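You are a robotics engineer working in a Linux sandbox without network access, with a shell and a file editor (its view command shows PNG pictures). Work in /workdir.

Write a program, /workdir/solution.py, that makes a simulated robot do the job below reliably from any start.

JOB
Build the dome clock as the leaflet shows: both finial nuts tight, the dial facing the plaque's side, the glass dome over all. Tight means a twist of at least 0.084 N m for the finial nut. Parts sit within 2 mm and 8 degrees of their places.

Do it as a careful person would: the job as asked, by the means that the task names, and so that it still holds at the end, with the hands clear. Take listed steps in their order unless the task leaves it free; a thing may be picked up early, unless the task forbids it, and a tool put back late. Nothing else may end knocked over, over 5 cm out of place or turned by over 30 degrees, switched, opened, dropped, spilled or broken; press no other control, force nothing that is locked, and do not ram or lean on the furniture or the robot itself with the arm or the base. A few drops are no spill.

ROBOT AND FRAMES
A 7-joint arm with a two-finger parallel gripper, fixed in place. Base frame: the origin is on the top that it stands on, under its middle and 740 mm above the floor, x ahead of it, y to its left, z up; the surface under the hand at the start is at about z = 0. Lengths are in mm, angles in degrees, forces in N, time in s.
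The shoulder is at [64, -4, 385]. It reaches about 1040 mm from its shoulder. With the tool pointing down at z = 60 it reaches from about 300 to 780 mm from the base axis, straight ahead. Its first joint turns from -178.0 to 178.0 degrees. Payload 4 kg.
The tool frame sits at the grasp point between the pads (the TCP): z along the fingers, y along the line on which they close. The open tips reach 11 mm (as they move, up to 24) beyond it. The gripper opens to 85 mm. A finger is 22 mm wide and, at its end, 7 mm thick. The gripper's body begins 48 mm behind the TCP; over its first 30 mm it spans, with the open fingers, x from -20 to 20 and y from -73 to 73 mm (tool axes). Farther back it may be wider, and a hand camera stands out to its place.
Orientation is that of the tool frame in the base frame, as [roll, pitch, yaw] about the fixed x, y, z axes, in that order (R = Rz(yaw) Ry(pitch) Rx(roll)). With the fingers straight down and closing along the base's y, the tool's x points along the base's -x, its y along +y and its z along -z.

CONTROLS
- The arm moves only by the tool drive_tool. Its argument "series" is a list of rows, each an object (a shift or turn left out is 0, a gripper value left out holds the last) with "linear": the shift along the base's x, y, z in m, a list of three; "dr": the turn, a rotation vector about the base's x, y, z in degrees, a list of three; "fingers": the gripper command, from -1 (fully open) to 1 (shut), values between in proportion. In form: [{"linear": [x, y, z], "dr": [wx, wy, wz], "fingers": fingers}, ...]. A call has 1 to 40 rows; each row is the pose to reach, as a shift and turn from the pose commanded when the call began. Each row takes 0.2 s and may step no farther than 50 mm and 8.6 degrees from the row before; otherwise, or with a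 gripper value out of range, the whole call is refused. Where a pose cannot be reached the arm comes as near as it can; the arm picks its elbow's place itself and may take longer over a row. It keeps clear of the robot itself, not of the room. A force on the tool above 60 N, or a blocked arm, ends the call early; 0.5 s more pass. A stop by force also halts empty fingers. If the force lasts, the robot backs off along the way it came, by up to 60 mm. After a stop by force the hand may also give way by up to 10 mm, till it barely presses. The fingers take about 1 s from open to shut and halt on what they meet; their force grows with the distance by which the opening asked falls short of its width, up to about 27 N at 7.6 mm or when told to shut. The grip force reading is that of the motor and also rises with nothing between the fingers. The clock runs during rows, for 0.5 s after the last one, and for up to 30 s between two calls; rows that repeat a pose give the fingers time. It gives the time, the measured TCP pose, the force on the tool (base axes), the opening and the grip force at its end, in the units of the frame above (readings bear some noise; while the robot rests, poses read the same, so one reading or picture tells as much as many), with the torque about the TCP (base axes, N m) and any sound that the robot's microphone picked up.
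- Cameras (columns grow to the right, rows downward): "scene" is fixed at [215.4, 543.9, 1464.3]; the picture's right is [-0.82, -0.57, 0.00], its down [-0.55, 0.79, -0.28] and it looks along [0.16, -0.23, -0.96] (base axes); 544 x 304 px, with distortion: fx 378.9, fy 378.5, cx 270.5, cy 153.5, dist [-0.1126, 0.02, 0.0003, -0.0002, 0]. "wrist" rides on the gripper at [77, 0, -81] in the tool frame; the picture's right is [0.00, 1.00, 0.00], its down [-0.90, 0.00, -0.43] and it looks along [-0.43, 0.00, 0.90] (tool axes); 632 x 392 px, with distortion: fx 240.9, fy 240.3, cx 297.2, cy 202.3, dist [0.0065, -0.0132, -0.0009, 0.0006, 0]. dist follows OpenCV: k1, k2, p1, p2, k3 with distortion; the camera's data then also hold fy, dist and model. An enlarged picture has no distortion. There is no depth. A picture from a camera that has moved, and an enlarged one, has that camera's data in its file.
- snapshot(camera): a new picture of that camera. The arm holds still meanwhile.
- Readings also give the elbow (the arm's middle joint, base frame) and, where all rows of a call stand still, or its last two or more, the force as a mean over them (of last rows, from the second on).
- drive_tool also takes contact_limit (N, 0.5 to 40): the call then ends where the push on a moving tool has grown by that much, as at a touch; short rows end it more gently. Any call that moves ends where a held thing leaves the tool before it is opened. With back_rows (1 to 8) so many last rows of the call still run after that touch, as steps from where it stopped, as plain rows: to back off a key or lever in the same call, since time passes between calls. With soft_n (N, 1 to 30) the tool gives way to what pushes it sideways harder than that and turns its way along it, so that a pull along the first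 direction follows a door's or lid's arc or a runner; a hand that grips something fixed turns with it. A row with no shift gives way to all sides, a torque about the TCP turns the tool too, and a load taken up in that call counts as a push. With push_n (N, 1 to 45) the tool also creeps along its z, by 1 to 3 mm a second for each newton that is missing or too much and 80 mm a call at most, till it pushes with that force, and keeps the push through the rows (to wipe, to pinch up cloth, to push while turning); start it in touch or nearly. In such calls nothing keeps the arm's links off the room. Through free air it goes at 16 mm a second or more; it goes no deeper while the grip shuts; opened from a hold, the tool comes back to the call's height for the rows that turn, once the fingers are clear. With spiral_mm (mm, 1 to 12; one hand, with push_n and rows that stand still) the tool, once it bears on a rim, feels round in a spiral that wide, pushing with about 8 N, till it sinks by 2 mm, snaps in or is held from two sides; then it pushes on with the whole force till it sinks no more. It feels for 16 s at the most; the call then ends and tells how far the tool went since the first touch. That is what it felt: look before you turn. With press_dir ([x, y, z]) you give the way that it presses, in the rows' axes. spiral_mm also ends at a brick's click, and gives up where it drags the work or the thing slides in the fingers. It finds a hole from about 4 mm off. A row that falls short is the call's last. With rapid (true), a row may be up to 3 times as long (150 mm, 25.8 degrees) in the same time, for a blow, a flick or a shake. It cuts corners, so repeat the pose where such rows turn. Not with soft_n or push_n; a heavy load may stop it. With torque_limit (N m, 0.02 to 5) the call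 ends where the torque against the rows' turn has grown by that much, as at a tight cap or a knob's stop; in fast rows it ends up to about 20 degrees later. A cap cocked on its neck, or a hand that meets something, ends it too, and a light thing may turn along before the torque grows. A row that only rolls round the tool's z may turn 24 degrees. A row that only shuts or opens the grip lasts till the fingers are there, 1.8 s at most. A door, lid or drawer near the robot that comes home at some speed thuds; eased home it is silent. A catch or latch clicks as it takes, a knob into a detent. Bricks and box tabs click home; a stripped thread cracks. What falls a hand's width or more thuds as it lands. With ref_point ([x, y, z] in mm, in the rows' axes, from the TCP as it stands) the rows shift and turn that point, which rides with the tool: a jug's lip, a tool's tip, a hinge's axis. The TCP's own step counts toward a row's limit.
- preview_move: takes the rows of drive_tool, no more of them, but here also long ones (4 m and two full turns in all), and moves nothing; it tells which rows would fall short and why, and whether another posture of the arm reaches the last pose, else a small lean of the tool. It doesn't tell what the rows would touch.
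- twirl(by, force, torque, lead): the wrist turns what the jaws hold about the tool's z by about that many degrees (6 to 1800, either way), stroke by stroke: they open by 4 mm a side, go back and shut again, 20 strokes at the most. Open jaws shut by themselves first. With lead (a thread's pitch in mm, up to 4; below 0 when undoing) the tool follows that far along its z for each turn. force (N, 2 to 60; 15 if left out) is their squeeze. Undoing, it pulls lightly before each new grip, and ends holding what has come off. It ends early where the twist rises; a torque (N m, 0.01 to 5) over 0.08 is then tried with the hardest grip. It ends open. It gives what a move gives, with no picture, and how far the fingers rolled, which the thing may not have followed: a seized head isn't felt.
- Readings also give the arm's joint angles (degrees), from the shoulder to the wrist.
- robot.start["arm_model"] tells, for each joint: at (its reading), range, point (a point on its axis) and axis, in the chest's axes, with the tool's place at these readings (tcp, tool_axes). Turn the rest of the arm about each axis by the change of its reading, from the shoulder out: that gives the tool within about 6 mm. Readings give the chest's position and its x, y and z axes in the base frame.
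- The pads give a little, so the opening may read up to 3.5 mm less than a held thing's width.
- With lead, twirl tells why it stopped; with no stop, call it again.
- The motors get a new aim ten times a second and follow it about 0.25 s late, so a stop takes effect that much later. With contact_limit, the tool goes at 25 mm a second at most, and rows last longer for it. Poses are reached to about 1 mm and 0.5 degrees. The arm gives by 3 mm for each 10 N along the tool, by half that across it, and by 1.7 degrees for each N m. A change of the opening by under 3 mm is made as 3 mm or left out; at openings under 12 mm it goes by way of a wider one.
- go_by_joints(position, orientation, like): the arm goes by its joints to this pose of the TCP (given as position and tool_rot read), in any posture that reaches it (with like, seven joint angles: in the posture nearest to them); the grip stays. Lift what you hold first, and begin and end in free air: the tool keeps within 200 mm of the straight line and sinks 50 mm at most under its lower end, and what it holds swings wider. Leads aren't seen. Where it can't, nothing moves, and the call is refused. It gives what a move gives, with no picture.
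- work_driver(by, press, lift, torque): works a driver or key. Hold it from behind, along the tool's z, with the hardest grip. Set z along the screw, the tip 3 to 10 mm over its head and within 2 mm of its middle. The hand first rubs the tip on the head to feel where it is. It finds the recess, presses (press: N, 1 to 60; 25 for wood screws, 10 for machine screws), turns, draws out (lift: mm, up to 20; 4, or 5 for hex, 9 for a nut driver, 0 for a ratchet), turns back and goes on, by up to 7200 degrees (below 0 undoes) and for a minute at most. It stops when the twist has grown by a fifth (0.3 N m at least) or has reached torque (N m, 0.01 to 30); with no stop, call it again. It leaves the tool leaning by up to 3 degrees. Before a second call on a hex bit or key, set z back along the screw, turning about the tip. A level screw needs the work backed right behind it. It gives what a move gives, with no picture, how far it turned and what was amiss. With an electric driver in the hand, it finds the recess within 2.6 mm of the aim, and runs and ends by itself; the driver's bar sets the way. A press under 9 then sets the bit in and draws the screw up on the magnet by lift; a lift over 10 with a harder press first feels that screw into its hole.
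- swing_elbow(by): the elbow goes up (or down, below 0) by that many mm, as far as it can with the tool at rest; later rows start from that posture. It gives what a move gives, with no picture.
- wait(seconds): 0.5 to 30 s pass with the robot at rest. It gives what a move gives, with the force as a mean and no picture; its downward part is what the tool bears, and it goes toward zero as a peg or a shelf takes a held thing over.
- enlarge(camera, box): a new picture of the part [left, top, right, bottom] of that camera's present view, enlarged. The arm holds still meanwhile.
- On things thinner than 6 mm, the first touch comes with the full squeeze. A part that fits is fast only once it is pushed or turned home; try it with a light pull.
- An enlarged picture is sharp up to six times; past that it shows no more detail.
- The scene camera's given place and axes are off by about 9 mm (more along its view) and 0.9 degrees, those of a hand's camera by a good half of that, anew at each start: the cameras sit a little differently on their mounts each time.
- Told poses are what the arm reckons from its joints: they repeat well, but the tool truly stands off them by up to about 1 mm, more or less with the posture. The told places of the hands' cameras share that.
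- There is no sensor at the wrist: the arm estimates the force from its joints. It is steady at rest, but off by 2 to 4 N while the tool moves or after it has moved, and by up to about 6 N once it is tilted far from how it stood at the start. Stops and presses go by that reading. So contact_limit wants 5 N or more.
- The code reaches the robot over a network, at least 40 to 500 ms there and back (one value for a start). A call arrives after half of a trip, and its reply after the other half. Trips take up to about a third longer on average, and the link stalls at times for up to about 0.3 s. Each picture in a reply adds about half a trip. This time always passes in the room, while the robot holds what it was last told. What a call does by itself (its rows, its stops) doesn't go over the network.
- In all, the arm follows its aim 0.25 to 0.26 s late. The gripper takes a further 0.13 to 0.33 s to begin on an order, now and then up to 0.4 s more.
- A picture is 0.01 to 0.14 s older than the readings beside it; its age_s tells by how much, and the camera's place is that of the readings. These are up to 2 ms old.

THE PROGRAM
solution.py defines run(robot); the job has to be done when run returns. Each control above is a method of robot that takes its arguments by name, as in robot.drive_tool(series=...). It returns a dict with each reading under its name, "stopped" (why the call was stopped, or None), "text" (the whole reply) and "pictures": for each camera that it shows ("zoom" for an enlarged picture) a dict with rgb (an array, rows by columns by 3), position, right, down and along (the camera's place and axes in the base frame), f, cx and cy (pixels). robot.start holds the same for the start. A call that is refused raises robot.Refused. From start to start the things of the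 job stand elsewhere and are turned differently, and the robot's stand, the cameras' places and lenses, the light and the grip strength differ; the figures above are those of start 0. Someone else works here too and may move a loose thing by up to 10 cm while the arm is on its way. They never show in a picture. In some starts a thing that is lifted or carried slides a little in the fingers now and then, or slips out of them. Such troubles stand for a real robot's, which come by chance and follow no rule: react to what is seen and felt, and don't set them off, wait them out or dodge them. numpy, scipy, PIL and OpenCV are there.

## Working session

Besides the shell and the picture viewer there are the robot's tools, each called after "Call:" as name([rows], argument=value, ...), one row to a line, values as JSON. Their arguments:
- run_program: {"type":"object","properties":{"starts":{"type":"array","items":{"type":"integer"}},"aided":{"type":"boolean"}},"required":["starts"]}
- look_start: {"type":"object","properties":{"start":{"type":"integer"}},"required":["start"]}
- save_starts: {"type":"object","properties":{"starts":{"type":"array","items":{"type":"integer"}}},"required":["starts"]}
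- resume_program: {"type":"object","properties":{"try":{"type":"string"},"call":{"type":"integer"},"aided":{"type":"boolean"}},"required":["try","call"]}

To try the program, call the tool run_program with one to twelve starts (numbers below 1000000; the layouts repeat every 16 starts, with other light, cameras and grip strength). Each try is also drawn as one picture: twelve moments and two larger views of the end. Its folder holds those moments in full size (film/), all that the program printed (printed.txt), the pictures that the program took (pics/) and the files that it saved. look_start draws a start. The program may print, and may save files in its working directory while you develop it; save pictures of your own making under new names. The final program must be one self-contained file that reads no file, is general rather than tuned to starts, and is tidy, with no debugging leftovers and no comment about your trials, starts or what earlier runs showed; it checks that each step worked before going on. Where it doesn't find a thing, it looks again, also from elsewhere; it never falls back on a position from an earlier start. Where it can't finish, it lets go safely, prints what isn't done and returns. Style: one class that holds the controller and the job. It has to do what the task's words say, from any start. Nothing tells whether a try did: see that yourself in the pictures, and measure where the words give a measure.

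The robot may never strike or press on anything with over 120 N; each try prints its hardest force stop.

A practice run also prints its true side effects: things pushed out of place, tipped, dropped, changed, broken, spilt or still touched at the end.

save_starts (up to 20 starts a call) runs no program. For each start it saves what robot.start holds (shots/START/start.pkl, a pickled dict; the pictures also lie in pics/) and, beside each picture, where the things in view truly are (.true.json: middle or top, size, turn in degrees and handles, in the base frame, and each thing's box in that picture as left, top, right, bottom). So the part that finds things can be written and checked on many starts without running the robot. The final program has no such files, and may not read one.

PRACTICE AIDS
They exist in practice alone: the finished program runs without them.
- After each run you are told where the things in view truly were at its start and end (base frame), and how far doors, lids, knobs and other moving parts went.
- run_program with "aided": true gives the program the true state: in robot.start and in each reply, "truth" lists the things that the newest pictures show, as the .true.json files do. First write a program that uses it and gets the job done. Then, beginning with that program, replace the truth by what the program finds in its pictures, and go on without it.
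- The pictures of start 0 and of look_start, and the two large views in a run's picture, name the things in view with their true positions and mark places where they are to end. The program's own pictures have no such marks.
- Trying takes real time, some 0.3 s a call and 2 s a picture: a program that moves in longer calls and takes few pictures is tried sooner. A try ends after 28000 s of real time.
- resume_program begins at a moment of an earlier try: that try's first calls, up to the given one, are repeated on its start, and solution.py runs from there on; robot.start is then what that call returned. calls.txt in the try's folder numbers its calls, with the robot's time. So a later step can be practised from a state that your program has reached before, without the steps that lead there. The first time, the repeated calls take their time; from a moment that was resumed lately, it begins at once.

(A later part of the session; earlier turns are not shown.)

View /workdir/pics/t.png

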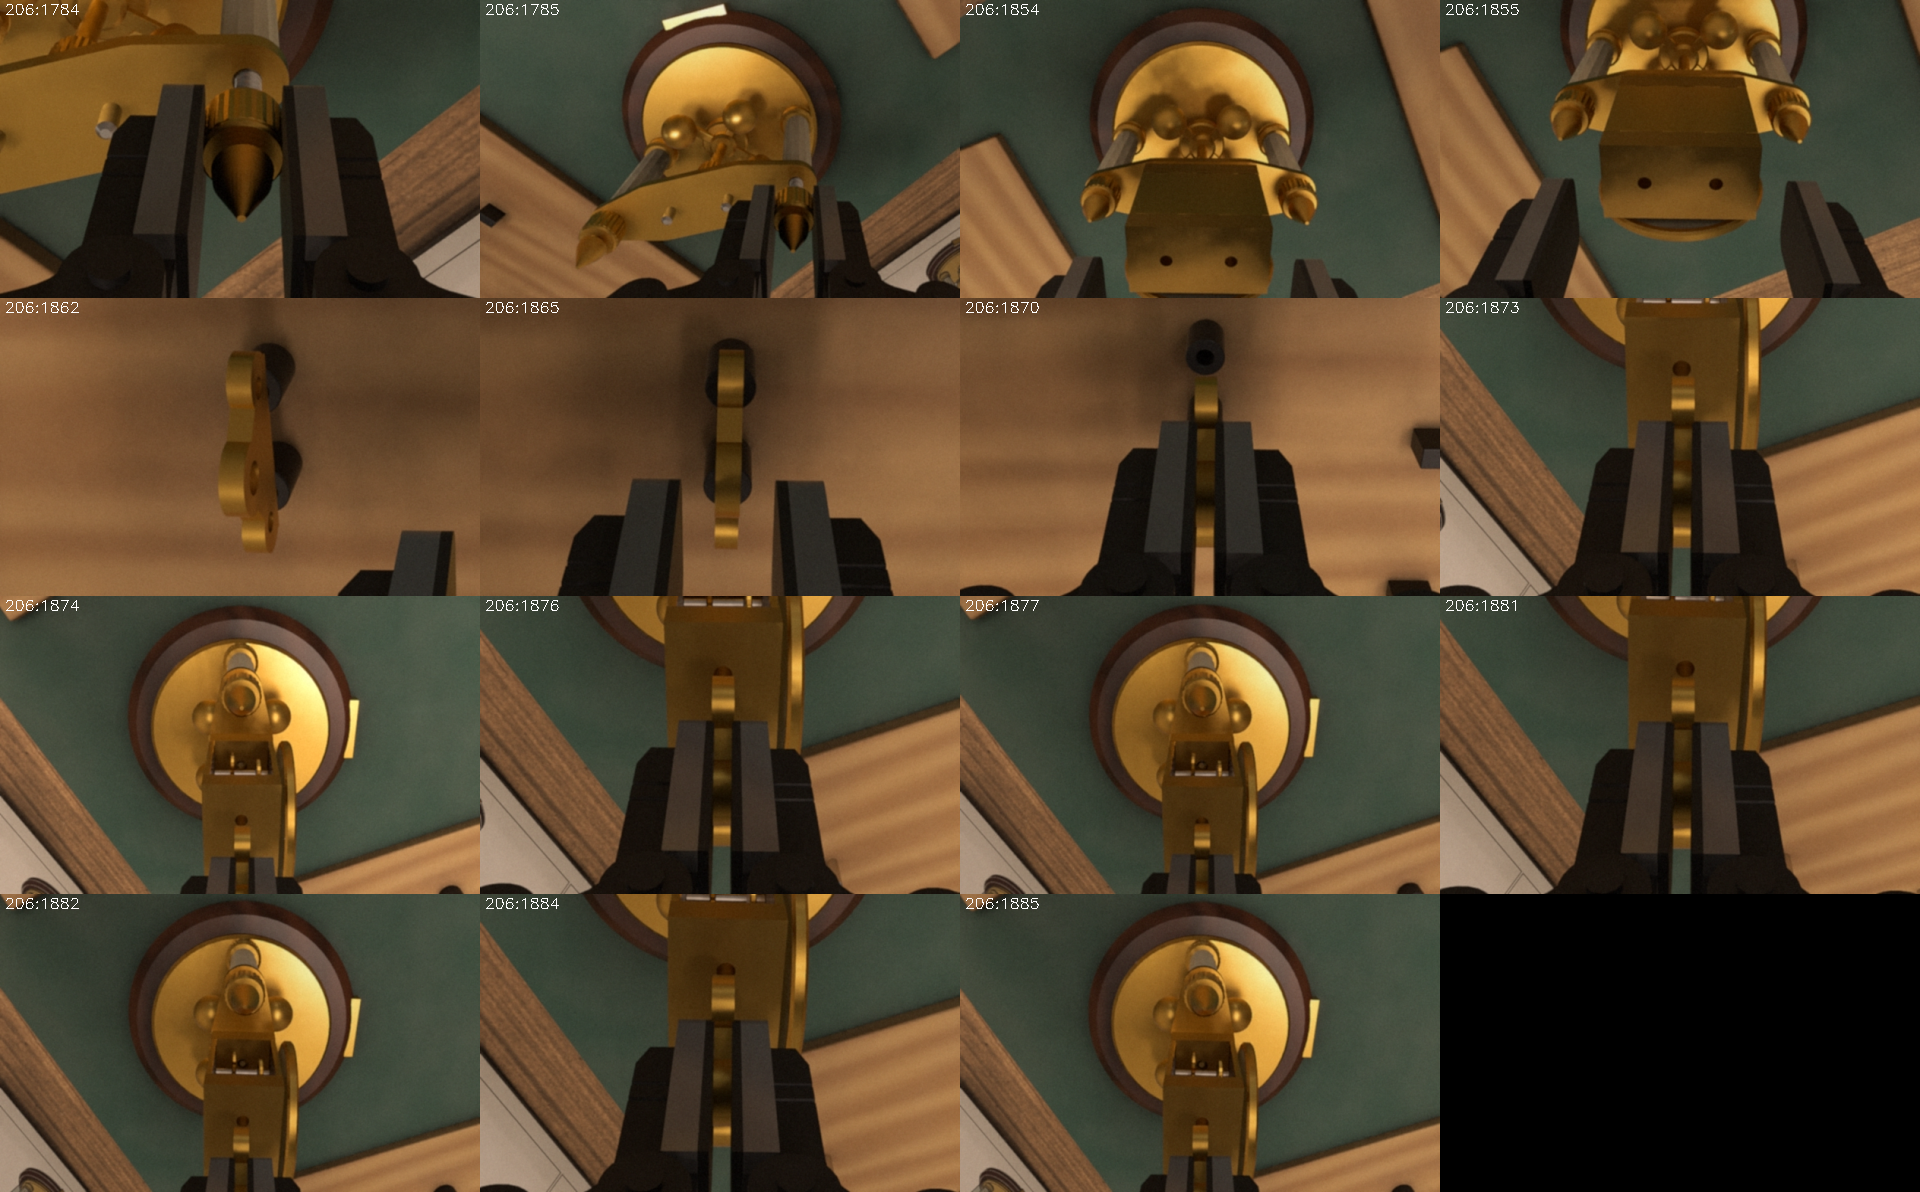

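```bash
cd /workdir; ls; ls dev; wc -l dev/p*.py dev/p[0-9]* 2>/dev/null; cat dev/mk.sh dev/prod.sh dev/ed.py dev/lg dev/sv.py
```

```text
__pycache__
dev
dev_backup1
dev_backup2
dev_backup3
dev_backup4
dev_backup5
dev_backup6
dev_backup7
dev_backup8
pics
prod_v1.py
prod_v2.py
runs
shots
show_truth.py
solution.py
start0
ba.py
cal16.pkl
cal17.pkl
cal18.pkl
cal19.pkl
cal20.pkl
cal21.pkl
cal22.pkl
cal23.pkl
cal24.pkl
cal25.pkl
cal26.pkl
cal27.pkl
cal28.pkl
cal29.pkl
cal30.pkl
cal31.pkl
col1.py
col2.py
common.py
conv.py
dims.py
dv.py
e1.py
e27.py
e28.py
e29.py
e30.py
e31.py
e32.py
e33.py
e34.py
e35.py
e36.py
e37.py
e38.py
e39.py
e40.py
e41.py
e42.py
e43.py
e44.py
e45.py
e46.py
e47.py
e48.py
e49.py
ed.py
fake.py
fingers.pkl
hole.py
kin.py
lay.py
lg
mem.py
mk.sh
ortho.py
p1.py
p2.py
p3.py
p4.py
p4b.py
p5.py
p6.py
p7.py
patch.py
patch_stock.py
patch_survey.py
prod.sh
rp.py
smoke.py
st_890.pkl
sv.py
t1.py
t10.py
t11.py
t12.py
t13.py
t14.py
t15.py
t16.py
t17.py
t18.py
t19.py
t2.py
t20.py
t21.py
t22.py
t23.py
t24.py
t25.py
t26.py
t3.py
t30.py
t31.py
t32.py
t33.py
t34.py
t35.py
t36.py
t37.py
t4.py
t40.py
t41.py
t42.py
t43.py
t44.py
t45.py
t46.py
t47.py
t5.py
t50.py
t51.py
t52.py
t53.py
t54.py
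t55.py
t56.py
t57.py
t58.py
t59.py
t6.py
t60.py
t61.py
t62.py
t63.py
t64.py
t65.py
t7.py
t70.py
t71.py
t72.py
t73.py
t74.py
t75.py
t76.py
t77.py
t78.py
t79.py
t8.py
t80.py
t81.py
t82.py
t83.py
t84.py
t85.py
t86.py
t87.py
t88.py
t9.py
things16.pkl
things17.pkl
things18.pkl
things19.pkl
things20.pkl
things21.pkl
things22.pkl
things23.pkl
things24.pkl
things25.pkl
things26.pkl
things27.pkl
things28.pkl
things29.pkl
things30.pkl
things31.pkl
tile.py
x1.py
x2.py
x3.py
x_drop.py
x_drop2.py
x_one.py
x_plate.py
   211 dev/p1.py
   233 dev/p2.py
   139 dev/p3.py
   270 dev/p4.py
    98 dev/p4b.py
   578 dev/p5.py
   327 dev/p6.py
   193 dev/p7.py
   118 dev/patch.py
    27 dev/patch_stock.py
    13 dev/patch_survey.py
   211 dev/p1.py
   233 dev/p2.py
   139 dev/p3.py
   270 dev/p4.py
    98 dev/p4b.py
   578 dev/p5.py
   327 dev/p6.py
   193 dev/p7.py
  4256 total
#!/bin/bash
# usage: mk.sh [state.pkl] [extra.py]
cd /workdir; { cat dev/p1.py dev/p2.py dev/p3.py dev/p4.py dev/p4b.py dev/p5.py dev/p6.py dev/p7.py dev/patch.py; echo "RESUME='$1'"; [ -n "$2" ] && cat $2; } > solution.py; python3 -m py_compile solution.py
OMP_NUM_THREADS=1 python3 dev/smoke.py
#!/bin/bash
cd /workdir; python3 - <<'P'
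import re
s='\n'.join(open(f'dev/{p}.py').read() for p in 'p1 p2 p3 p4 p4b p5 p6 p7'.split())+'\n\ndef run(robot):\n    Clockmaker(robot).build()\n'
s=re.sub(r'\n{3,}(?=    )','\n\n',s)
s=re.sub(r'\n{2,}(?=# -----|def |class |@lru)',lambda m:'\n\n\n',s)
s=re.sub(r'(\n# -----.*)\n{3}',r'\1\n\n',s)
open('solution.py','w').write(s)
P
python3 -m py_compile solution.py; OMP_NUM_THREADS=1 python3 dev/smoke.py; wc -l solution.py
def sub(f,a,b,n=1):
    f=f if '/' in f else f'/workdir/dev/{f}.py'
    s=open(f).read();assert s.count(a)>=1,(f,a);open(f,'w').write(s.replace(a,b) if n==0 else s.replace(a,b,n))
#!/bin/bash
# lg run from to [regex] [width]
awk -F'[][]' -v a=$2 -v b=$3 '$2>=a && $2<=b' /workdir/runs/$1*/log.txt | grep -v 'off aim\|TEXT' | grep -E "${4:-.}" | sed -e 's/, / /g; s/\.[0-9]\([] ]\)/\1/g; s/  */ /g; s/{.contact_limit.: /L/; s/; the commanded.*//; s/ t [0-9.]*//; s/pendulum //; s/stopped in row/row/; s/the force on the tool changed by as much as was asked/touch/' | cut -c1-${5:-150}
exec(open('/workdir/dev/dv.py').read())
for f in ('p4','p4b'): exec(open(f'/workdir/dev/{f}.py').read())
exec(open('/workdir/dev/p5.py').read()+open('/workdir/dev/p6.py').read())
import pickle,time
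def unpk(v,E=np.eye(4),name=''):
    return Record(rgb=cv2.imdecode(v['png'],1),told=v['told'],pose=v['told']@E if v['tool'] is not None else v['told'],f=v['f'],centre=v['centre'],cache={},weight=1.,name=name,
      blockers=[(hand(85,False),v['tool'],.8)] if v['tool'] is not None else [])
def SV(s,cal=True):
    f=sorted(glob.glob(f'/workdir/runs/01[234]_start{s}/survey.pkl'))[-1]
    d=pickle.load(open(f,'rb'));E=np.eye(4);d=Record(**d)
    if cal: E,d.table=pickle.load(open(f'/workdir/dev/cal{s}.pkl','rb'))
    d.E=E;d.wide=[unpk(v,E,f'w{i}') for i,v in enumerate(d.wide)];d.views=[unpk(v,E,f'{s}:{i}') for i,v in enumerate(d.views)]
    return d
DEBUG=0
NAMES={'base':'dome clock base','platform':'clock platform','movement':'dome clock movement','crest':'dial crest'}
def offline(s):
    class R: pass
    r=R();r.start=pickle.load(open(f'/workdir/shots/{s%16}/start.pkl','rb'))
    c=Clockmaker(r);d=SV(s);c.mat,c.wood=find_mat(d.wide);c.correction=d.E;c.table=np.percentile((d.table - c.mat[:2, 3]) @ c.mat[:2, :2], [0.3, 99.7], axis=0)
    return c,d
def compare(c,truth,quiet=True):
    out=[]
    for t in c.things:
        tr=[x for x in truth if x['name']==NAMES.get(t.kind.name,t.kind.name)]
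        if not tr: continue
        w=carry(t.pose,t.kind.shape.corners);m=carry(t.pose,t.kind.shape.middle)
        x=min(tr,key=lambda x:np.linalg.norm(m-x['centre']));e=m-x['centre'];tilt=angle(t.pose[:3,2],Z)
        dy=wrap(bearing(t.pose[:3,0])-x['yaw'],t.kind.period) if t.kind.period and tilt<40 else 0
        bad=np.linalg.norm(e)>2.6 or (t.kind is not BALL and abs(tilt-x['tilt'])>6) or abs(dy)>4
        if bad or not quiet: out.append(f"{t.kind.name} {m[:2].round()} e{e.round(1)} tilt {tilt:.0f}/{x['tilt']} dy {dy:.0f}")
    return out
ALL=[BASE,CUP,CARRIER,BALL,PLINTH,COLUMN,PLATFORM,NUT,MOVEMENT,CREST,DOME,LEFT_BOARD,RIGHT_BOARD,LEAFLET,STAND];KN={k.name:k for k in ALL}
KN['x']=COLUMN
def stock(s):
    f=sorted(glob.glob(f'/workdir/runs/*_start{s}/stock.pkl'))[-1];d=Record(**pickle.load(open(f,'rb')))
    for e in d.log+getattr(d,'balls',[]): e['views']=[unpk(v,d.E) for v in e['views']]
    return d
exec(open('/workdir/dev/p5.py').read()+open('/workdir/dev/p6.py').read()+open('/workdir/dev/p7.py').read())
def restore(path,joints=None):
    """A Clockmaker from a state pickle (or a state dict in fits.pkl)."""
    s=pickle.load(open(path,'rb')) if isinstance(path,str) else path
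    c=Clockmaker(Record(start=pickle.load(open('/workdir/shots/0/start.pkl','rb'))))
    for a in('correction','mat','wood','table','mount','wall','aim','tool','gap'): setattr(c,a,s[a])
    c.things=[];c.wood=tuple(c.wood)
    for n,T,seat,st in s['things']: t=Thing(KN[n],T);t.seat=seat;t.staged=st;c.things.append(t)
    if s['held'] is not None: c.held=c.things[s['held']];c.grip=Record(**s['grip'])
    q=s.get('joints')
    if q is None: q=posture(c.aim,c.joints)[0]
    if q is not None: c.joints=q
    return c
def fits(run):
    f=open(glob.glob(f'/workdir/runs/{run}*/fits.pkl')[0],'rb');L=[];P={}
    while True:
        try: e=pickle.load(f)
        except Exception: break
        if isinstance(e,list): return e
        for v in e['views']: v['png']=P.setdefault(v['name'],v['png'])
        L.append(e)
    return L
def mkviews(e):
    return [Record(rgb=cv2.imdecode(v['png'],1),told=v['told'],pose=v['pose'],f=v['f'],centre=v['centre'],cache={},name=str(v['name']),blockers=[(hand(round(v['gap']),False),v['tool'],.8)]) for v in e['views']]
def picviews(run,a,b,c):
    out=[]
    for n in range(a,b+1):
        for f in glob.glob(f'/workdir/runs/{run}*/pics/{n:03d}_zoom.png'):
            v=load(f,c.correction);v.blockers=[(hand(85,False),v.told@inverse(c.mount),.8)];out.append(v)
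    return out
```

```bash
cd /workdir; cat dev/p7*
```

```text
    # ------------------------------------------------------------------------------- building

    def sight_base(self):
        """Measures where the base stands, and tells whether it was seen there."""
        base = self.the(BASE)
        return self.refit(base, [self.close_up(carry(base.pose, 40 * Z), 75)], 2.5, (2, 2, 0.7, 0.15, 0.15, 2))

    def insist(self, seen):
        """Gives up a try, and looks for the clock anew, unless it was seen where it was expected."""
        if not seen:
            self.find_clock()
            raise Trouble("the clock is not where it was")

    def over_seat(self, seat, height):
        """The tool's pose that puts the held part at a height over its seat."""
        kind = self.held.kind
        return shift(Z * height) @ kind.nearest(self.goal(kind, seat), self.tool @ self.grip.hold) @ inverse(self.grip.hold)

    def engage(self, seat, above, below):
        """Lines the held part up by sight just above some height over its seat, and lowers it gently to another."""
        host = self.the(self.held.kind.host)
        slack = (0.5, 0.5, 0.4, 0.1, 0.1, 10 if host.kind is CARRIER else 0.5)
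        for force, nudge in [(6, 0 * X), (10, 0 * X)] + [(10, -0.8 * s * axis) for axis in (X, 2 * X, Y) for s in SIDES]:
            for height in (above + 4, above + 1.8):
                view = self.sight_held()
                seen = self.sight_base()
                self.insist(self.refit(host, [view], 1.0, slack, SEEN if seen else SURE) or seen)
                self.check(self.glide(self.over_seat(seat, height), 2))
            goal = shift(self.tool[:3, :3] @ nudge * [1, 1, 0]) @ self.over_seat(seat, below)
            if not self.glide(goal, 0.7, contact_limit=force) and self.tool[2, 3] < goal[2, 3] + 1.3:
                return
            self.check(self.glide(self.over_seat(seat, above + 7), 3))
        raise Trouble(f"the {self.held.kind.name} does not go on")

    def insert(self, seat):
        """Puts the held part on its seat. A nut stays in the fingers, on the end of its rod."""
        kind = self.held.kind
        way = self.placing(kind, self.grip, seat, self.obstacles())
        if way.cost == np.inf:
            raise Trouble(f"the {kind.name} cannot be put in place as it is held")
        above = shift(Z * (kind.entry + 9 - way.drop)) @ way.tool
        sunk = -lowest(BASE.shape, OVER) - lowest(kind.shape, above @ self.grip.hold)
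        if sunk > 0 and self.reach(shift(Z * (sunk + 15)) @ above):
            self.insist(self.sight_base())
        self.travel(above)
        engaged = max(kind.entry - 4, way.drop)
        self.engage(seat, kind.entry, engaged)
        if kind is DOME:
            self.check(self.lower(self.over_seat(seat, DOME_ENTRY + 9), 4))
            self.engage(seat, DOME_ENTRY, DOME_ENTRY - 4)
        if kind is not NUT:
            drop = min(way.drop, 2) if kind is CREST else way.drop
            if engaged > drop + 0.9:
                self.lower(self.over_seat(seat, drop), 3 if kind.entry > 20 else 1)
            self.let_go(way.gap)

    def sits(self, thing, seat, play=0.0):
        """Whether a part is known to be on a seat, or within some play straight above it."""
        goal = thing.kind.nearest(self.goal(thing.kind, seat), thing.pose)
        off = carry(thing.pose, thing.kind.shape.middle) - carry(goal, thing.kind.shape.middle)
        return np.linalg.norm(off - Z * np.clip(off[2], 0, play)) < 1.8 and np.linalg.norm(twist(goal, thing.pose)) < 6

    def inspect(self, thing, seat, views, enough):
        """Looks for a part at its seat, in some views and then from several sides. Tells whether it was seen."""
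        kind = thing.kind
        goal = kind.nearest(self.goal(kind, seat), thing.pose)
        thing.pose = goal
        if views and self.refit(thing, views, 1.5, (0.5, 0.5, 3, 2, 2, 5), SURE) and self.sits(thing, seat):
            return True
        middle, size = carry(goal, kind.shape.middle), kind.shape.radius + 10
        thing.pose = shift(Z * min(kind.entry, 14)) @ goal
        views = views + self.look(middle, size, 3, 55, 140 + size, but=[thing], seen=views)
        for least, height in product((SURE + 0.1, enough), (0, 4, 8)):
            thing.pose = shift(Z * height) @ goal
            if self.refit(thing, views, 3, (3, 3, 8, 10, 10, 10), least):
                return True
        return False

    def confirm(self, thing, seat):
        """Makes sure that a part is on its seat, and notes where it is."""
        kind = thing.kind
        self.sight_base()
        goal = kind.nearest(self.goal(kind, seat), thing.pose)
        if not self.inspect(thing, seat, [self.close_up(carry(goal, kind.shape.middle), kind.shape.radius + 10)], SEEN):
            self.lose(thing)
        elif self.sits(thing, seat):
            thing.seat = inverse(self.goal(kind, np.eye(4))) @ kind.nearest(self.goal(kind, seat), thing.pose)
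            return
        raise Trouble(f"the {kind.name} is not on its seat")

    def stranded(self, kind, seat):
        """The part that a mishap has left on a seat, or on the end of the rod above it, if there is one."""
        goal = self.goal(kind, seat)
        near = [np.linalg.norm((place - goal[:3, 3])[:2]) < 40 for place in self.lost]
        if kind in self.missing() and (any(near) or not self.lost):
            self.things.append(Thing(kind, goal))
            try:
                self.withdraw()
                self.open_to(85)
                seen = self.inspect(self.things[-1], seat, [], SURE)
            finally:
                thing = self.things.pop()
            self.things += [thing] * seen
        return next((thing for thing in self.things if thing.kind is kind and thing.seat is None
                     and self.sits(thing, seat, kind.entry if kind is NUT else 0)), None)

    def tighten(self, nut, seat):
        """Screws a nut down, stroke by stroke, until it has twice withstood the tightening torque."""
        if not self.held:
            self.grasp(nut, self.choose_grip(nut, lambda grip: 0 if coaxial(grip) else np.inf, lambda *_: 0))
        goal, hold = self.goal(NUT, seat), pointing(bearing(self.tool[:3, 0])) @ shift(-self.grip.hold[:3, 3] * [0, 1, 1])
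        self.held = self.grip = None
        withstood = 0
        for torque in TORQUES:
            reply = self.robot.twirl(by=STROKE, force=20, torque=torque, lead=PITCH)
            stopped = self.read(reply) or ""
            if self.gap <= EMPTY or "nothing" in stopped:
                self.lose(nut)
                raise Trouble("the finial nut is not on its rod")
            withstood += "torque asked" in stopped
            nut.pose = shift(Z * max(nut.pose[2, 3] - goal[2, 3] - PITCH * reply["fingers rolled"] / 360, 0)) @ goal
            self.check(self.glide(shift(nut.pose[:3, 3]) @ hold))
            if withstood == 2:
                return self.let_go(self.gap)
        raise Trouble("the finial nut does not get tight")

    def square_carrier(self):
        """Turns the carrier back to its place, since it turns freely as the balls go on."""
        base, carrier = self.the(BASE), self.the(CARRIER)
        for _ in range(4):
            views = self.look(carry(base.pose, 35 * Z), 70, 2, 20, 230, but=self.clock())
            self.insist(self.refit(base, views, 2.5, (2, 2, 0.7, 0.15, 0.15, 2))
                        and self.refit(carrier, views, 2.5, (0.5, 0.5, 0.5, 0.5, 0.5, 15)))
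            if abs(wrap(bearing((inverse(base.pose) @ carrier.pose)[:3, 0]), 90)) < 1.5:
                return
            way = self.choose_grip(carrier, lambda grip: abs(grip.pitch), lambda *_: 0)
            self.grasp(carrier, way)
            axis, before = shift(carrier.pose[:3, 3]), carrier.pose
            error = wrap(bearing((inverse(base.pose) @ carrier.pose)[:3, 0]), 90)
            self.glide(axis @ turn(Z, -error) @ inverse(axis) @ self.aim)
            after, carrier.pose = carrier.pose, before
            self.note(carrier, after)
            self.let_go(way.gap)

    def assemble(self, kind, seat):
        """Takes a step of the leaflet and checks it. After a mishap the part may be on its seat, or its rod, already."""
        if self.bumped and DOME not in self.missing():
            self.find_dome_again()
        thing = self.stranded(kind, seat)
        if self.lost:
            self.search()
        if not thing:
            if kind in (PLINTH, PLATFORM) and not any(thing.kind is kind for thing in self.clock()):
                self.square_carrier()
            thing = self.fetch(kind, seat)
            self.insert(seat)
        if kind is NUT:
            self.tighten(thing, seat)
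        self.confirm(thing, seat)

    def recover(self):
        """Gets the hand clear and empty after a mishap."""
        self.floor = 0.0
        self.withdraw()
        if self.held:
            self.set_down()

    def retire(self):
        """Leaves the hand empty and well clear of everything."""
        self.recover()
        self.glide(shift(Z * 60) @ self.aim)

    def attempt(self, step, *arguments):
        """Tries a step several times, and tells whether it has worked."""
        for setbacks in range(12):
            try:
                if setbacks:
                    self.recover()
                step(*arguments)
                return True
            except (Trouble, self.robot.Refused, ValueError, IndexError, cv2.error) as trouble:
                print(f"A mishap: {trouble}.")
        return False

    def build(self):
        """Takes the steps of the leaflet in turn, and tells which of them are left undone."""
        steps = list(STEPS)
        if self.attempt(self.take_stock):
            while steps and self.attempt(self.assemble, *steps[0]):
                steps.pop(0)
        self.attempt(self.retire)
        print("Not fitted: " + ", ".join(kind.name for kind, _ in steps) + "." if steps else "The clock is built.")
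```

```bash
cd /workdir; cat dev/p6.py
```

```text
    def search(self):
        """Looks for the missing parts around the places where something was lost, and then all over the table."""
        while self.lost:
            place = self.lost.pop() * [1, 1, 0]
            if self.missing() and DOME not in self.missing():
                self.withdraw()
                self.open_to(85)
                self.floor = LOOSE_TOP
                views = self.look(place, 150, 4, 22, 400, but=self.things)
                self.scan(views, grid(-170, 170, -170, 170, 2.5, 0, shift(place)))
                if self.missing() and np.linalg.norm(place - self.the(BASE).pose[:3, 3]) < 130:
                    self.scan_clock()
        if self.missing():
            self.withdraw()
            self.open_to(85)
            self.scan(self.survey(), self.whole_table())
        if self.missing():
            self.scan_clock()

    def lose(self, thing):
        """Forgets where a thing is, but not where to begin the search for it."""
        self.things.remove(thing)
        self.lost.append(carry(thing.pose, thing.kind.shape.middle))

    def loose(self, kind):
        """A loose part of a kind, after a search if need be: one that lies on the clock, else the nearest."""
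        if not any(thing.kind is kind and thing.seat is None for thing in self.things):
            self.search()
        for thing in sorted(self.things, key=lambda thing: (self.support(thing.pose[:3, 3]) < PLATE_TOP,
                                                            np.linalg.norm(thing.pose[:3, 3] - self.tool[:3, 3]))):
            if thing.kind is kind and thing.seat is None:
                return thing
        raise Trouble(f"no {kind.name} was found")

    def note(self, thing, pose):
        """Notes a new pose of a thing; what is seated on it goes along."""
        change, thing.pose = pose @ inverse(thing.pose), pose
        for other in self.things:
            if other.seat is not None and other.kind.host is thing.kind:
                self.note(other, change @ other.pose)

    def refit(self, thing, views, reach, slack, enough=SEEN):
        """Corrects the pose of a thing by some views, and tells whether they show it."""
        slack = (*slack[:5], slack[5] if thing.kind.period else 0.01)
        others = self.others(thing) + ([(self.held.kind.shape, self.tool @ self.grip.hold, 1.0)] if self.held else [])

        def settle(T):
            return fit(thing.kind.shape, T, views, others, np.geomspace(reach, 0.2, 5), slack)

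        pose, share, length = settle(thing.pose)
        if share < 0.4 and reach >= 2:
            rivals = [settle(shift(1.3 * reach * heading(degrees)) @ thing.pose) for degrees in range(0, 360, 45)]
            rival = max(rivals, key=lambda result: result[1] * result[2])
            if rival[1] > max(0.3, share + 0.08):
                pose, share, length = rival
        seen = share > enough and length > 10
        if seen:
            self.note(thing, pose)
        return seen

    # ------------------------------------------------------------------------------- planning

    def access(self, kind, grip, pose, cloud, rise):
        """How hard it is to have the hand on a thing at a pose and to rise from there, with the opening to use."""
        tool = pose @ inverse(grip.hold)
        joints, awkward = posture(tool, self.joints)
        best = Record(cost=np.inf)
        if joints is None or posture(shift(Z * rise) @ tool, joints)[0] is None or not passes(*limbs(joints)[:2], cloud):
            return best
        own = carry(pose, kind.shape.cloud)
        if kind is NUT and pose[2, 3] > 80:
            awkward += abs(joints[6] - STROKE / 2)
        for penalty, play, margin in ((30, 6, 1), (12, 9, 2), (0, 9, 4)):
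            gap = max(grip.width + play, 13)
            margin -= 0.8 * (grip is self.grip)  # what is in the hand never lies there quite as planned
            if not (all(self.clear(tool, opening, cloud, margin, 1.0) for opening in (gap, grip.width))
                    and not touches(hand(round(gap)), tool, own, 1.0, 1.0)):
                break
            best = Record(cost=penalty + 0.3 * awkward + self.misgivings(tool), tool=tool, pose=pose, gap=gap, grip=grip)
        return best

    def goal(self, kind, seat):
        """The pose in which a part is to sit, given its seat on the base."""
        host = self.the(kind.host)
        return host.pose @ inverse(host.seat) @ seat

    def placing(self, kind, grip, seat, cloud):
        """The best way to put a part, held with some grip, on its seat, and from how high it has to drop there."""
        best = Record(cost=np.inf)
        if kind is NUT and not coaxial(grip) or angle(grip.hold[:3, 2], -Z) > 62:
            return best
        for drop in kind.drops:
            for pose in kind.variants(shift(Z * drop) @ self.goal(kind, seat)) if 3 * drop < best.cost else ():
                way = self.access(kind, grip, pose, cloud, kind.entry + 25)
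                way.cost, way.drop = way.cost + 3 * drop, drop
                best = min(best, way, key=lambda way: way.cost)
        return best

    def choose_grip(self, thing, estimate, outlook, rough=False):
        """The best way to pick a thing up. What follows is judged by a quick estimate and by a thorough outlook."""
        kind, cloud = thing.kind, self.obstacles(but=[thing])
        poses = np.array([thing.pose] if rough else kind.variants(thing.pose))
        options = []
        for grip in rough_grips(thing) if rough else grips(kind):
            bound = grip.cost + estimate(grip)
            tools = poses @ inverse(grip.hold)
            bottoms = (tools[:, 2, :3] @ hand(round(grip.width)).corners.T).min(axis=1) + tools[:, 2, 3]
            above = (bottoms > self.support(thing.pose[:3, 3], -8) + 1) & (tools[:, 2, 2] < -0.3) & (bound < np.inf)
            options += [(bound + 30 * abs(tools[i, 2, 1]) + self.dice.random(), grip, poses[i]) for i in np.nonzero(above)[0]]
        best, outlooks = Record(cost=np.inf), {}
        for bound, grip, pose in sorted(options, key=lambda option: option[0]):
            if bound > best.cost - 15 or len(outlooks) > 40:
                break
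            if outlooks.get(id(grip), 0) < np.inf:
                way = self.access(kind, grip, pose, cloud, 50)
                if bound + way.cost < best.cost:
                    if id(grip) not in outlooks:
                        outlooks[id(grip)] = outlook(grip, cloud)
                    way.cost += bound + outlooks[id(grip)]
                    best = min(best, way, key=lambda way: way.cost)
        return best

    def hindrance(self, points, but=()):
        """How much the hand would be hindered in handling a part from all sides at each of some places on the table."""
        out, cloud = np.linalg.norm((points - SHOULDER)[:, :2], axis=1), self.obstacles(but)[::4]
        space = np.min([(cdist(points[:, :2], part[:, :2]) - 0.7 * np.minimum(part[:, 2], 150)).min(axis=1)
                        for part in np.array_split(cloud, 40)], axis=0)
        space = np.minimum(space, self.wall - carry(inverse(self.mat), points)[:, 1] - 105)
        awkward = 0.25 * np.abs(out - 450) + 0.8 * np.maximum(bearing((points - SHOULDER).T) - 55, 0)
        return np.where(self.over_table(points, -70) & (out > 330) & (out < 640), awkward + np.maximum(90 - space, 0), np.inf)

    def free_spots(self):
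        """Places on the table with room all around and not far from the hand, the best first."""
        points = grid(-100, 700, -600, 700, 20).reshape(-1, 3)
        far = np.linalg.norm(points - self.tool[:3, 3], axis=1)
        return points[np.argsort(self.hindrance(points) + 0.06 * far + 10 * self.dice.random(len(points)))]

    # ------------------------------------------------------------------------------- handling

    def stereo(self, place, size):
        """Close views of a place from where the hand is and, if there is room, from a little to the side before."""
        here, cloud, views = self.aim, self.obstacles(), []
        for side in SIDES:
            aside = shift(Z * 15) @ here @ shift(0, 45 * side, 0)
            if all(self.clear(shift(Z * 15) @ here @ shift(0, step * side, 0), self.gap, cloud, 5, 5, self.grip)
                   for step in (9, 18, 27, 36, 45)) and posture(aside, self.joints)[0] is not None:
                self.rise(15)
                self.check(self.glide(aside))
                views.append(self.close_up(place, size))
                self.check(self.glide(shift(Z * 15) @ here))
                self.check(self.glide(here))
                break
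        return views + [self.close_up(place, size)]

    def grasp(self, thing, way):
        """Closes the fingers on a thing, after a last look at where it is, unless something hides it by then."""
        if way.cost == np.inf:
            raise Trouble(f"the hand cannot get at the {thing.kind.name}")
        kind, grip, thing.pose = thing.kind, way.grip, way.pose
        self.withdraw()
        self.open_to(way.gap)
        self.travel(shift(Z * 25) @ way.tool)
        middle = carry(thing.pose, kind.shape.middle)
        views = self.stereo(middle, kind.shape.radius + 6)
        level = np.abs(thing.pose[2, 1:3]).max() > 0.9998
        seen = self.refit(thing, views, 2.5, (3, 3, 0.7, 0.1, 0.1, 5) if level or kind is BALL else (3, 3, 1, 4, 4, 4))
        if not seen and best_views(views, middle, self.others(thing)):
            self.lose(thing)
            raise Trouble(f"the {kind.name} is no longer where it was")
        tool = thing.pose @ inverse(grip.hold)
        tool[2, 3] = max(tool[2, 3], way.tool[2, 3] - 0.5)
        self.check(self.lower(shift(Z * 15) @ tool, 5))
        self.check(self.lower(tool, 3))
        ground = self.support(thing.pose[:3, 3])
        if kind in (CREST, PLATFORM) and carry(thing.pose, grip.point)[2] < ground + 6:  # a thin plate that lies flat
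            self.check(self.glide(shift(Z * (ground - 1.2 - lowest(hand(round(grip.width)), tool))) @ tool, 1))
        self.open_to(0)
        if not max(grip.least, EMPTY) < self.gap < grip.width + 2.5:
            self.shunned.append(tool)
            self.lose(thing)
            self.let_go(way.gap)
            raise Trouble(f"the fingers missed the {kind.name}")
        self.held, self.grip = thing, Record(hold=inverse(self.tool) @ thing.pose, width=grip.width)

    def pick(self, thing, way):
        self.grasp(thing, way)
        self.rise(22, 4)
        self.sight_held()

    def sight_held(self):
        """Measures how the held thing lies in the hand, where it may have slid. Returns the view."""
        kind = self.held.kind
        view = self.close_up(carry(self.tool @ self.grip.hold, kind.shape.middle) - 4 * Z, kind.shape.radius + 10)
        expected = self.tool @ self.grip.hold  # the picture has refined the pose of the tool
        pitch = 0.01 if kind is BALL else 1.0

        def settle(T, play):
            return fit(kind.shape, T, [view], self.others(), np.geomspace(0.6 + play / 3, 0.2, 5),
                       (play, 0.6, play, 0.5 * pitch, 4 * play * pitch, 0.5 * pitch), expected, axes=self.tool[:3, :3])

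        pose, share, length = settle(expected, 0.7)
        slid = np.linalg.norm(pose[:3, 3] - expected[:3, 3]) > 1.5
        if slid or share < 0.4:
            pivot = self.tool @ shift(Z * (fingertip(self.grip.width) - 4))
            starts = [pivot @ shift(x, 0, z) @ turn(Y, tilt) @ inverse(pivot) @ expected
                      for x, z, tilt in product((0, 4, -4), (0, 4, -4, 8), (0,) if kind is BALL else (0, 12, -12))]
            rival = max((settle(T, 5) for T in starts), key=lambda result: result[1] * result[2])
            if slid or share < max(SEEN, rival[1] / 1.2):
                pose, share, length = rival
        if share < SEEN or length < 5:
            raise Trouble(f"the {kind.name} is not seen in the fingers")
        self.grip.hold = inverse(self.tool) @ pose
        return view

    def let_go(self, gap):
        """Opens the fingers and rises clear of what they held."""
        self.held = self.grip = None
        self.open_to(gap)
        self.rise(25, 5)

    def resting_place(self):
        """The best way to put the held thing on a free spot, as upright as the hand can.

        A crest that is held flat goes on a post instead, where the hand can take it at a slant.
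        """
        kind, cloud = self.held.kind, self.obstacles()
        costs, heights = releases(kind, self.grip)
        flat = kind is CREST and costs.min() < 130
        spots = [carry(self.the(LEFT_BOARD).pose, PEDESTAL)] if flat else self.free_spots()[:40:3]
        turning = {towards: abs(wrap(towards - bearing(self.tool[:3, 0]))) / 12 + 12 * self.dice.random()
                   for towards in range(0, 360, 20)}
        best = Record(cost=np.inf)
        for i in np.argsort(costs)[:2 if flat else 30]:
            for rank, spot in enumerate(spots):
                for towards in turning if costs[i] + 4 * rank < best.cost - 25 else ():
                    pose = pointing(towards, LEANS[i], Z * (heights[i] + self.support(spot))) @ self.grip.hold
                    pose = shift(spot - carry(pose, kind.shape.middle) * [1, 1, 0]) @ pose
                    way = self.access(kind, self.grip, pose, cloud, 50)
                    way.cost, way.spot = way.cost + costs[i] + 4 * rank + turning[towards], spot
                    if flat and way.cost < best.cost:
                        way.cost += self.choose_grip(Thing(kind, pose), lambda grip: 3 * abs(grip.pitch), lambda *_: 0).cost
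                    best = min(best, way, key=lambda way: way.cost)
        if best.cost == np.inf:
            raise Trouble(f"there is no place to set the {kind.name} down")
        return best

    def set_down(self):
        """Sets the held thing down and sees how it came to rest."""
        thing, kind, way = self.held, self.held.kind, self.resting_place()
        self.travel(shift(Z * 15) @ way.tool)
        self.lower(way.tool, 2)
        self.let_go(way.gap + 4)
        self.withdraw()
        self.open_to(85)
        if kind is not DOME:
            self.things.remove(thing)
            self.floor = LOOSE_TOP
            thing = self.identify(way.spot, [kind])
            self.floor = 0.0
        if thing:
            thing.staged = True
        else:
            self.lost.append(way.spot)
            self.search()

    def examine_ball(self, ball):
        """Looks all around a ball for its hole. One that shows no hole stands on it."""
        self.open_to(85)
        middle = carry(ball.pose, 7.5 * Z)
        views = self.look(middle, 12, 2, 35, 135, but=[ball]) + self.look(middle, 12, 6, 75, 135, but=[ball])
        if not self.refit(ball, views, 1.5, (2, 2, 0.7, 0.01, 0.01, 0.01)):
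            self.lose(ball)
            raise Trouble("the ball is no longer where it was")
        middle = carry(ball.pose, 7.5 * Z)
        hole, plainness = find_hole(ball.pose, views, self.others(ball))
        ball.pose = shift(middle) @ swing(-Z, hole if plainness > 12 else -Z) @ shift(-7.5 * Z)

    def staging(self, thing):
        """The best way to pick a thing up in order to set it down elsewhere."""
        for rough in (False, True):
            way = self.choose_grip(thing, lambda grip: releases(thing.kind, grip)[0].min(), lambda *_: 50, rough)
            if way.cost < np.inf:
                break
        return way

    def make_room(self, thing):
        """Sets aside a loose part that keeps the hand from a thing."""
        options = []
        for other in list(self.things):
            distance = np.linalg.norm(other.pose[:2, 3] - thing.pose[:2, 3])
            if other is not thing and other.kind.holds and other.seat is None and distance < 260:
                self.things.remove(other)
                helps = self.staging(thing).cost < np.inf
                self.things.append(other)
                if helps or distance < 45 + other.kind.shape.radius and not other.staged:
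                    options.append((distance - 300 * helps, other))
        for _, other in sorted(options, key=lambda option: option[0]):
            way = self.staging(other)
            if way.cost < np.inf:
                self.pick(other, way)
                return self.set_down()
        raise Trouble(f"the hand cannot get at the {thing.kind.name}")

    def fetch(self, kind, seat):
        """Takes a part of a kind with a grip that serves to put it on its seat, by way of a free spot if need be."""
        for _ in range(6):
            thing = self.loose(kind)
            if kind is BALL and (thing.staged or self.hindrance(thing.pose[None, :3, 3], [thing])[0] < 35):
                thing.staged = True
                self.examine_ball(thing)
            upright = angle(thing.pose[:3, 2], Z) < 3 and (kind is not BALL or thing.staged)
            direct = staging = Record(cost=np.inf)
            if upright or kind in (CARRIER, CREST, DOME):
                direct = self.choose_grip(thing, lambda grip: 0.4 * abs(grip.pitch),
                                          lambda grip, cloud: self.placing(kind, grip, seat, cloud).cost)
            if direct.cost > 70 and not (thing.staged and direct.cost < np.inf):
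                staging = self.staging(thing)
            if min(direct.cost, staging.cost) == np.inf:
                self.make_room(thing)
                continue
            self.pick(thing, direct if direct.cost < staging.cost else staging)
            if direct.cost < staging.cost:
                return thing
            self.set_down()
        raise Trouble(f"the {kind.name} could not be turned upright")
```

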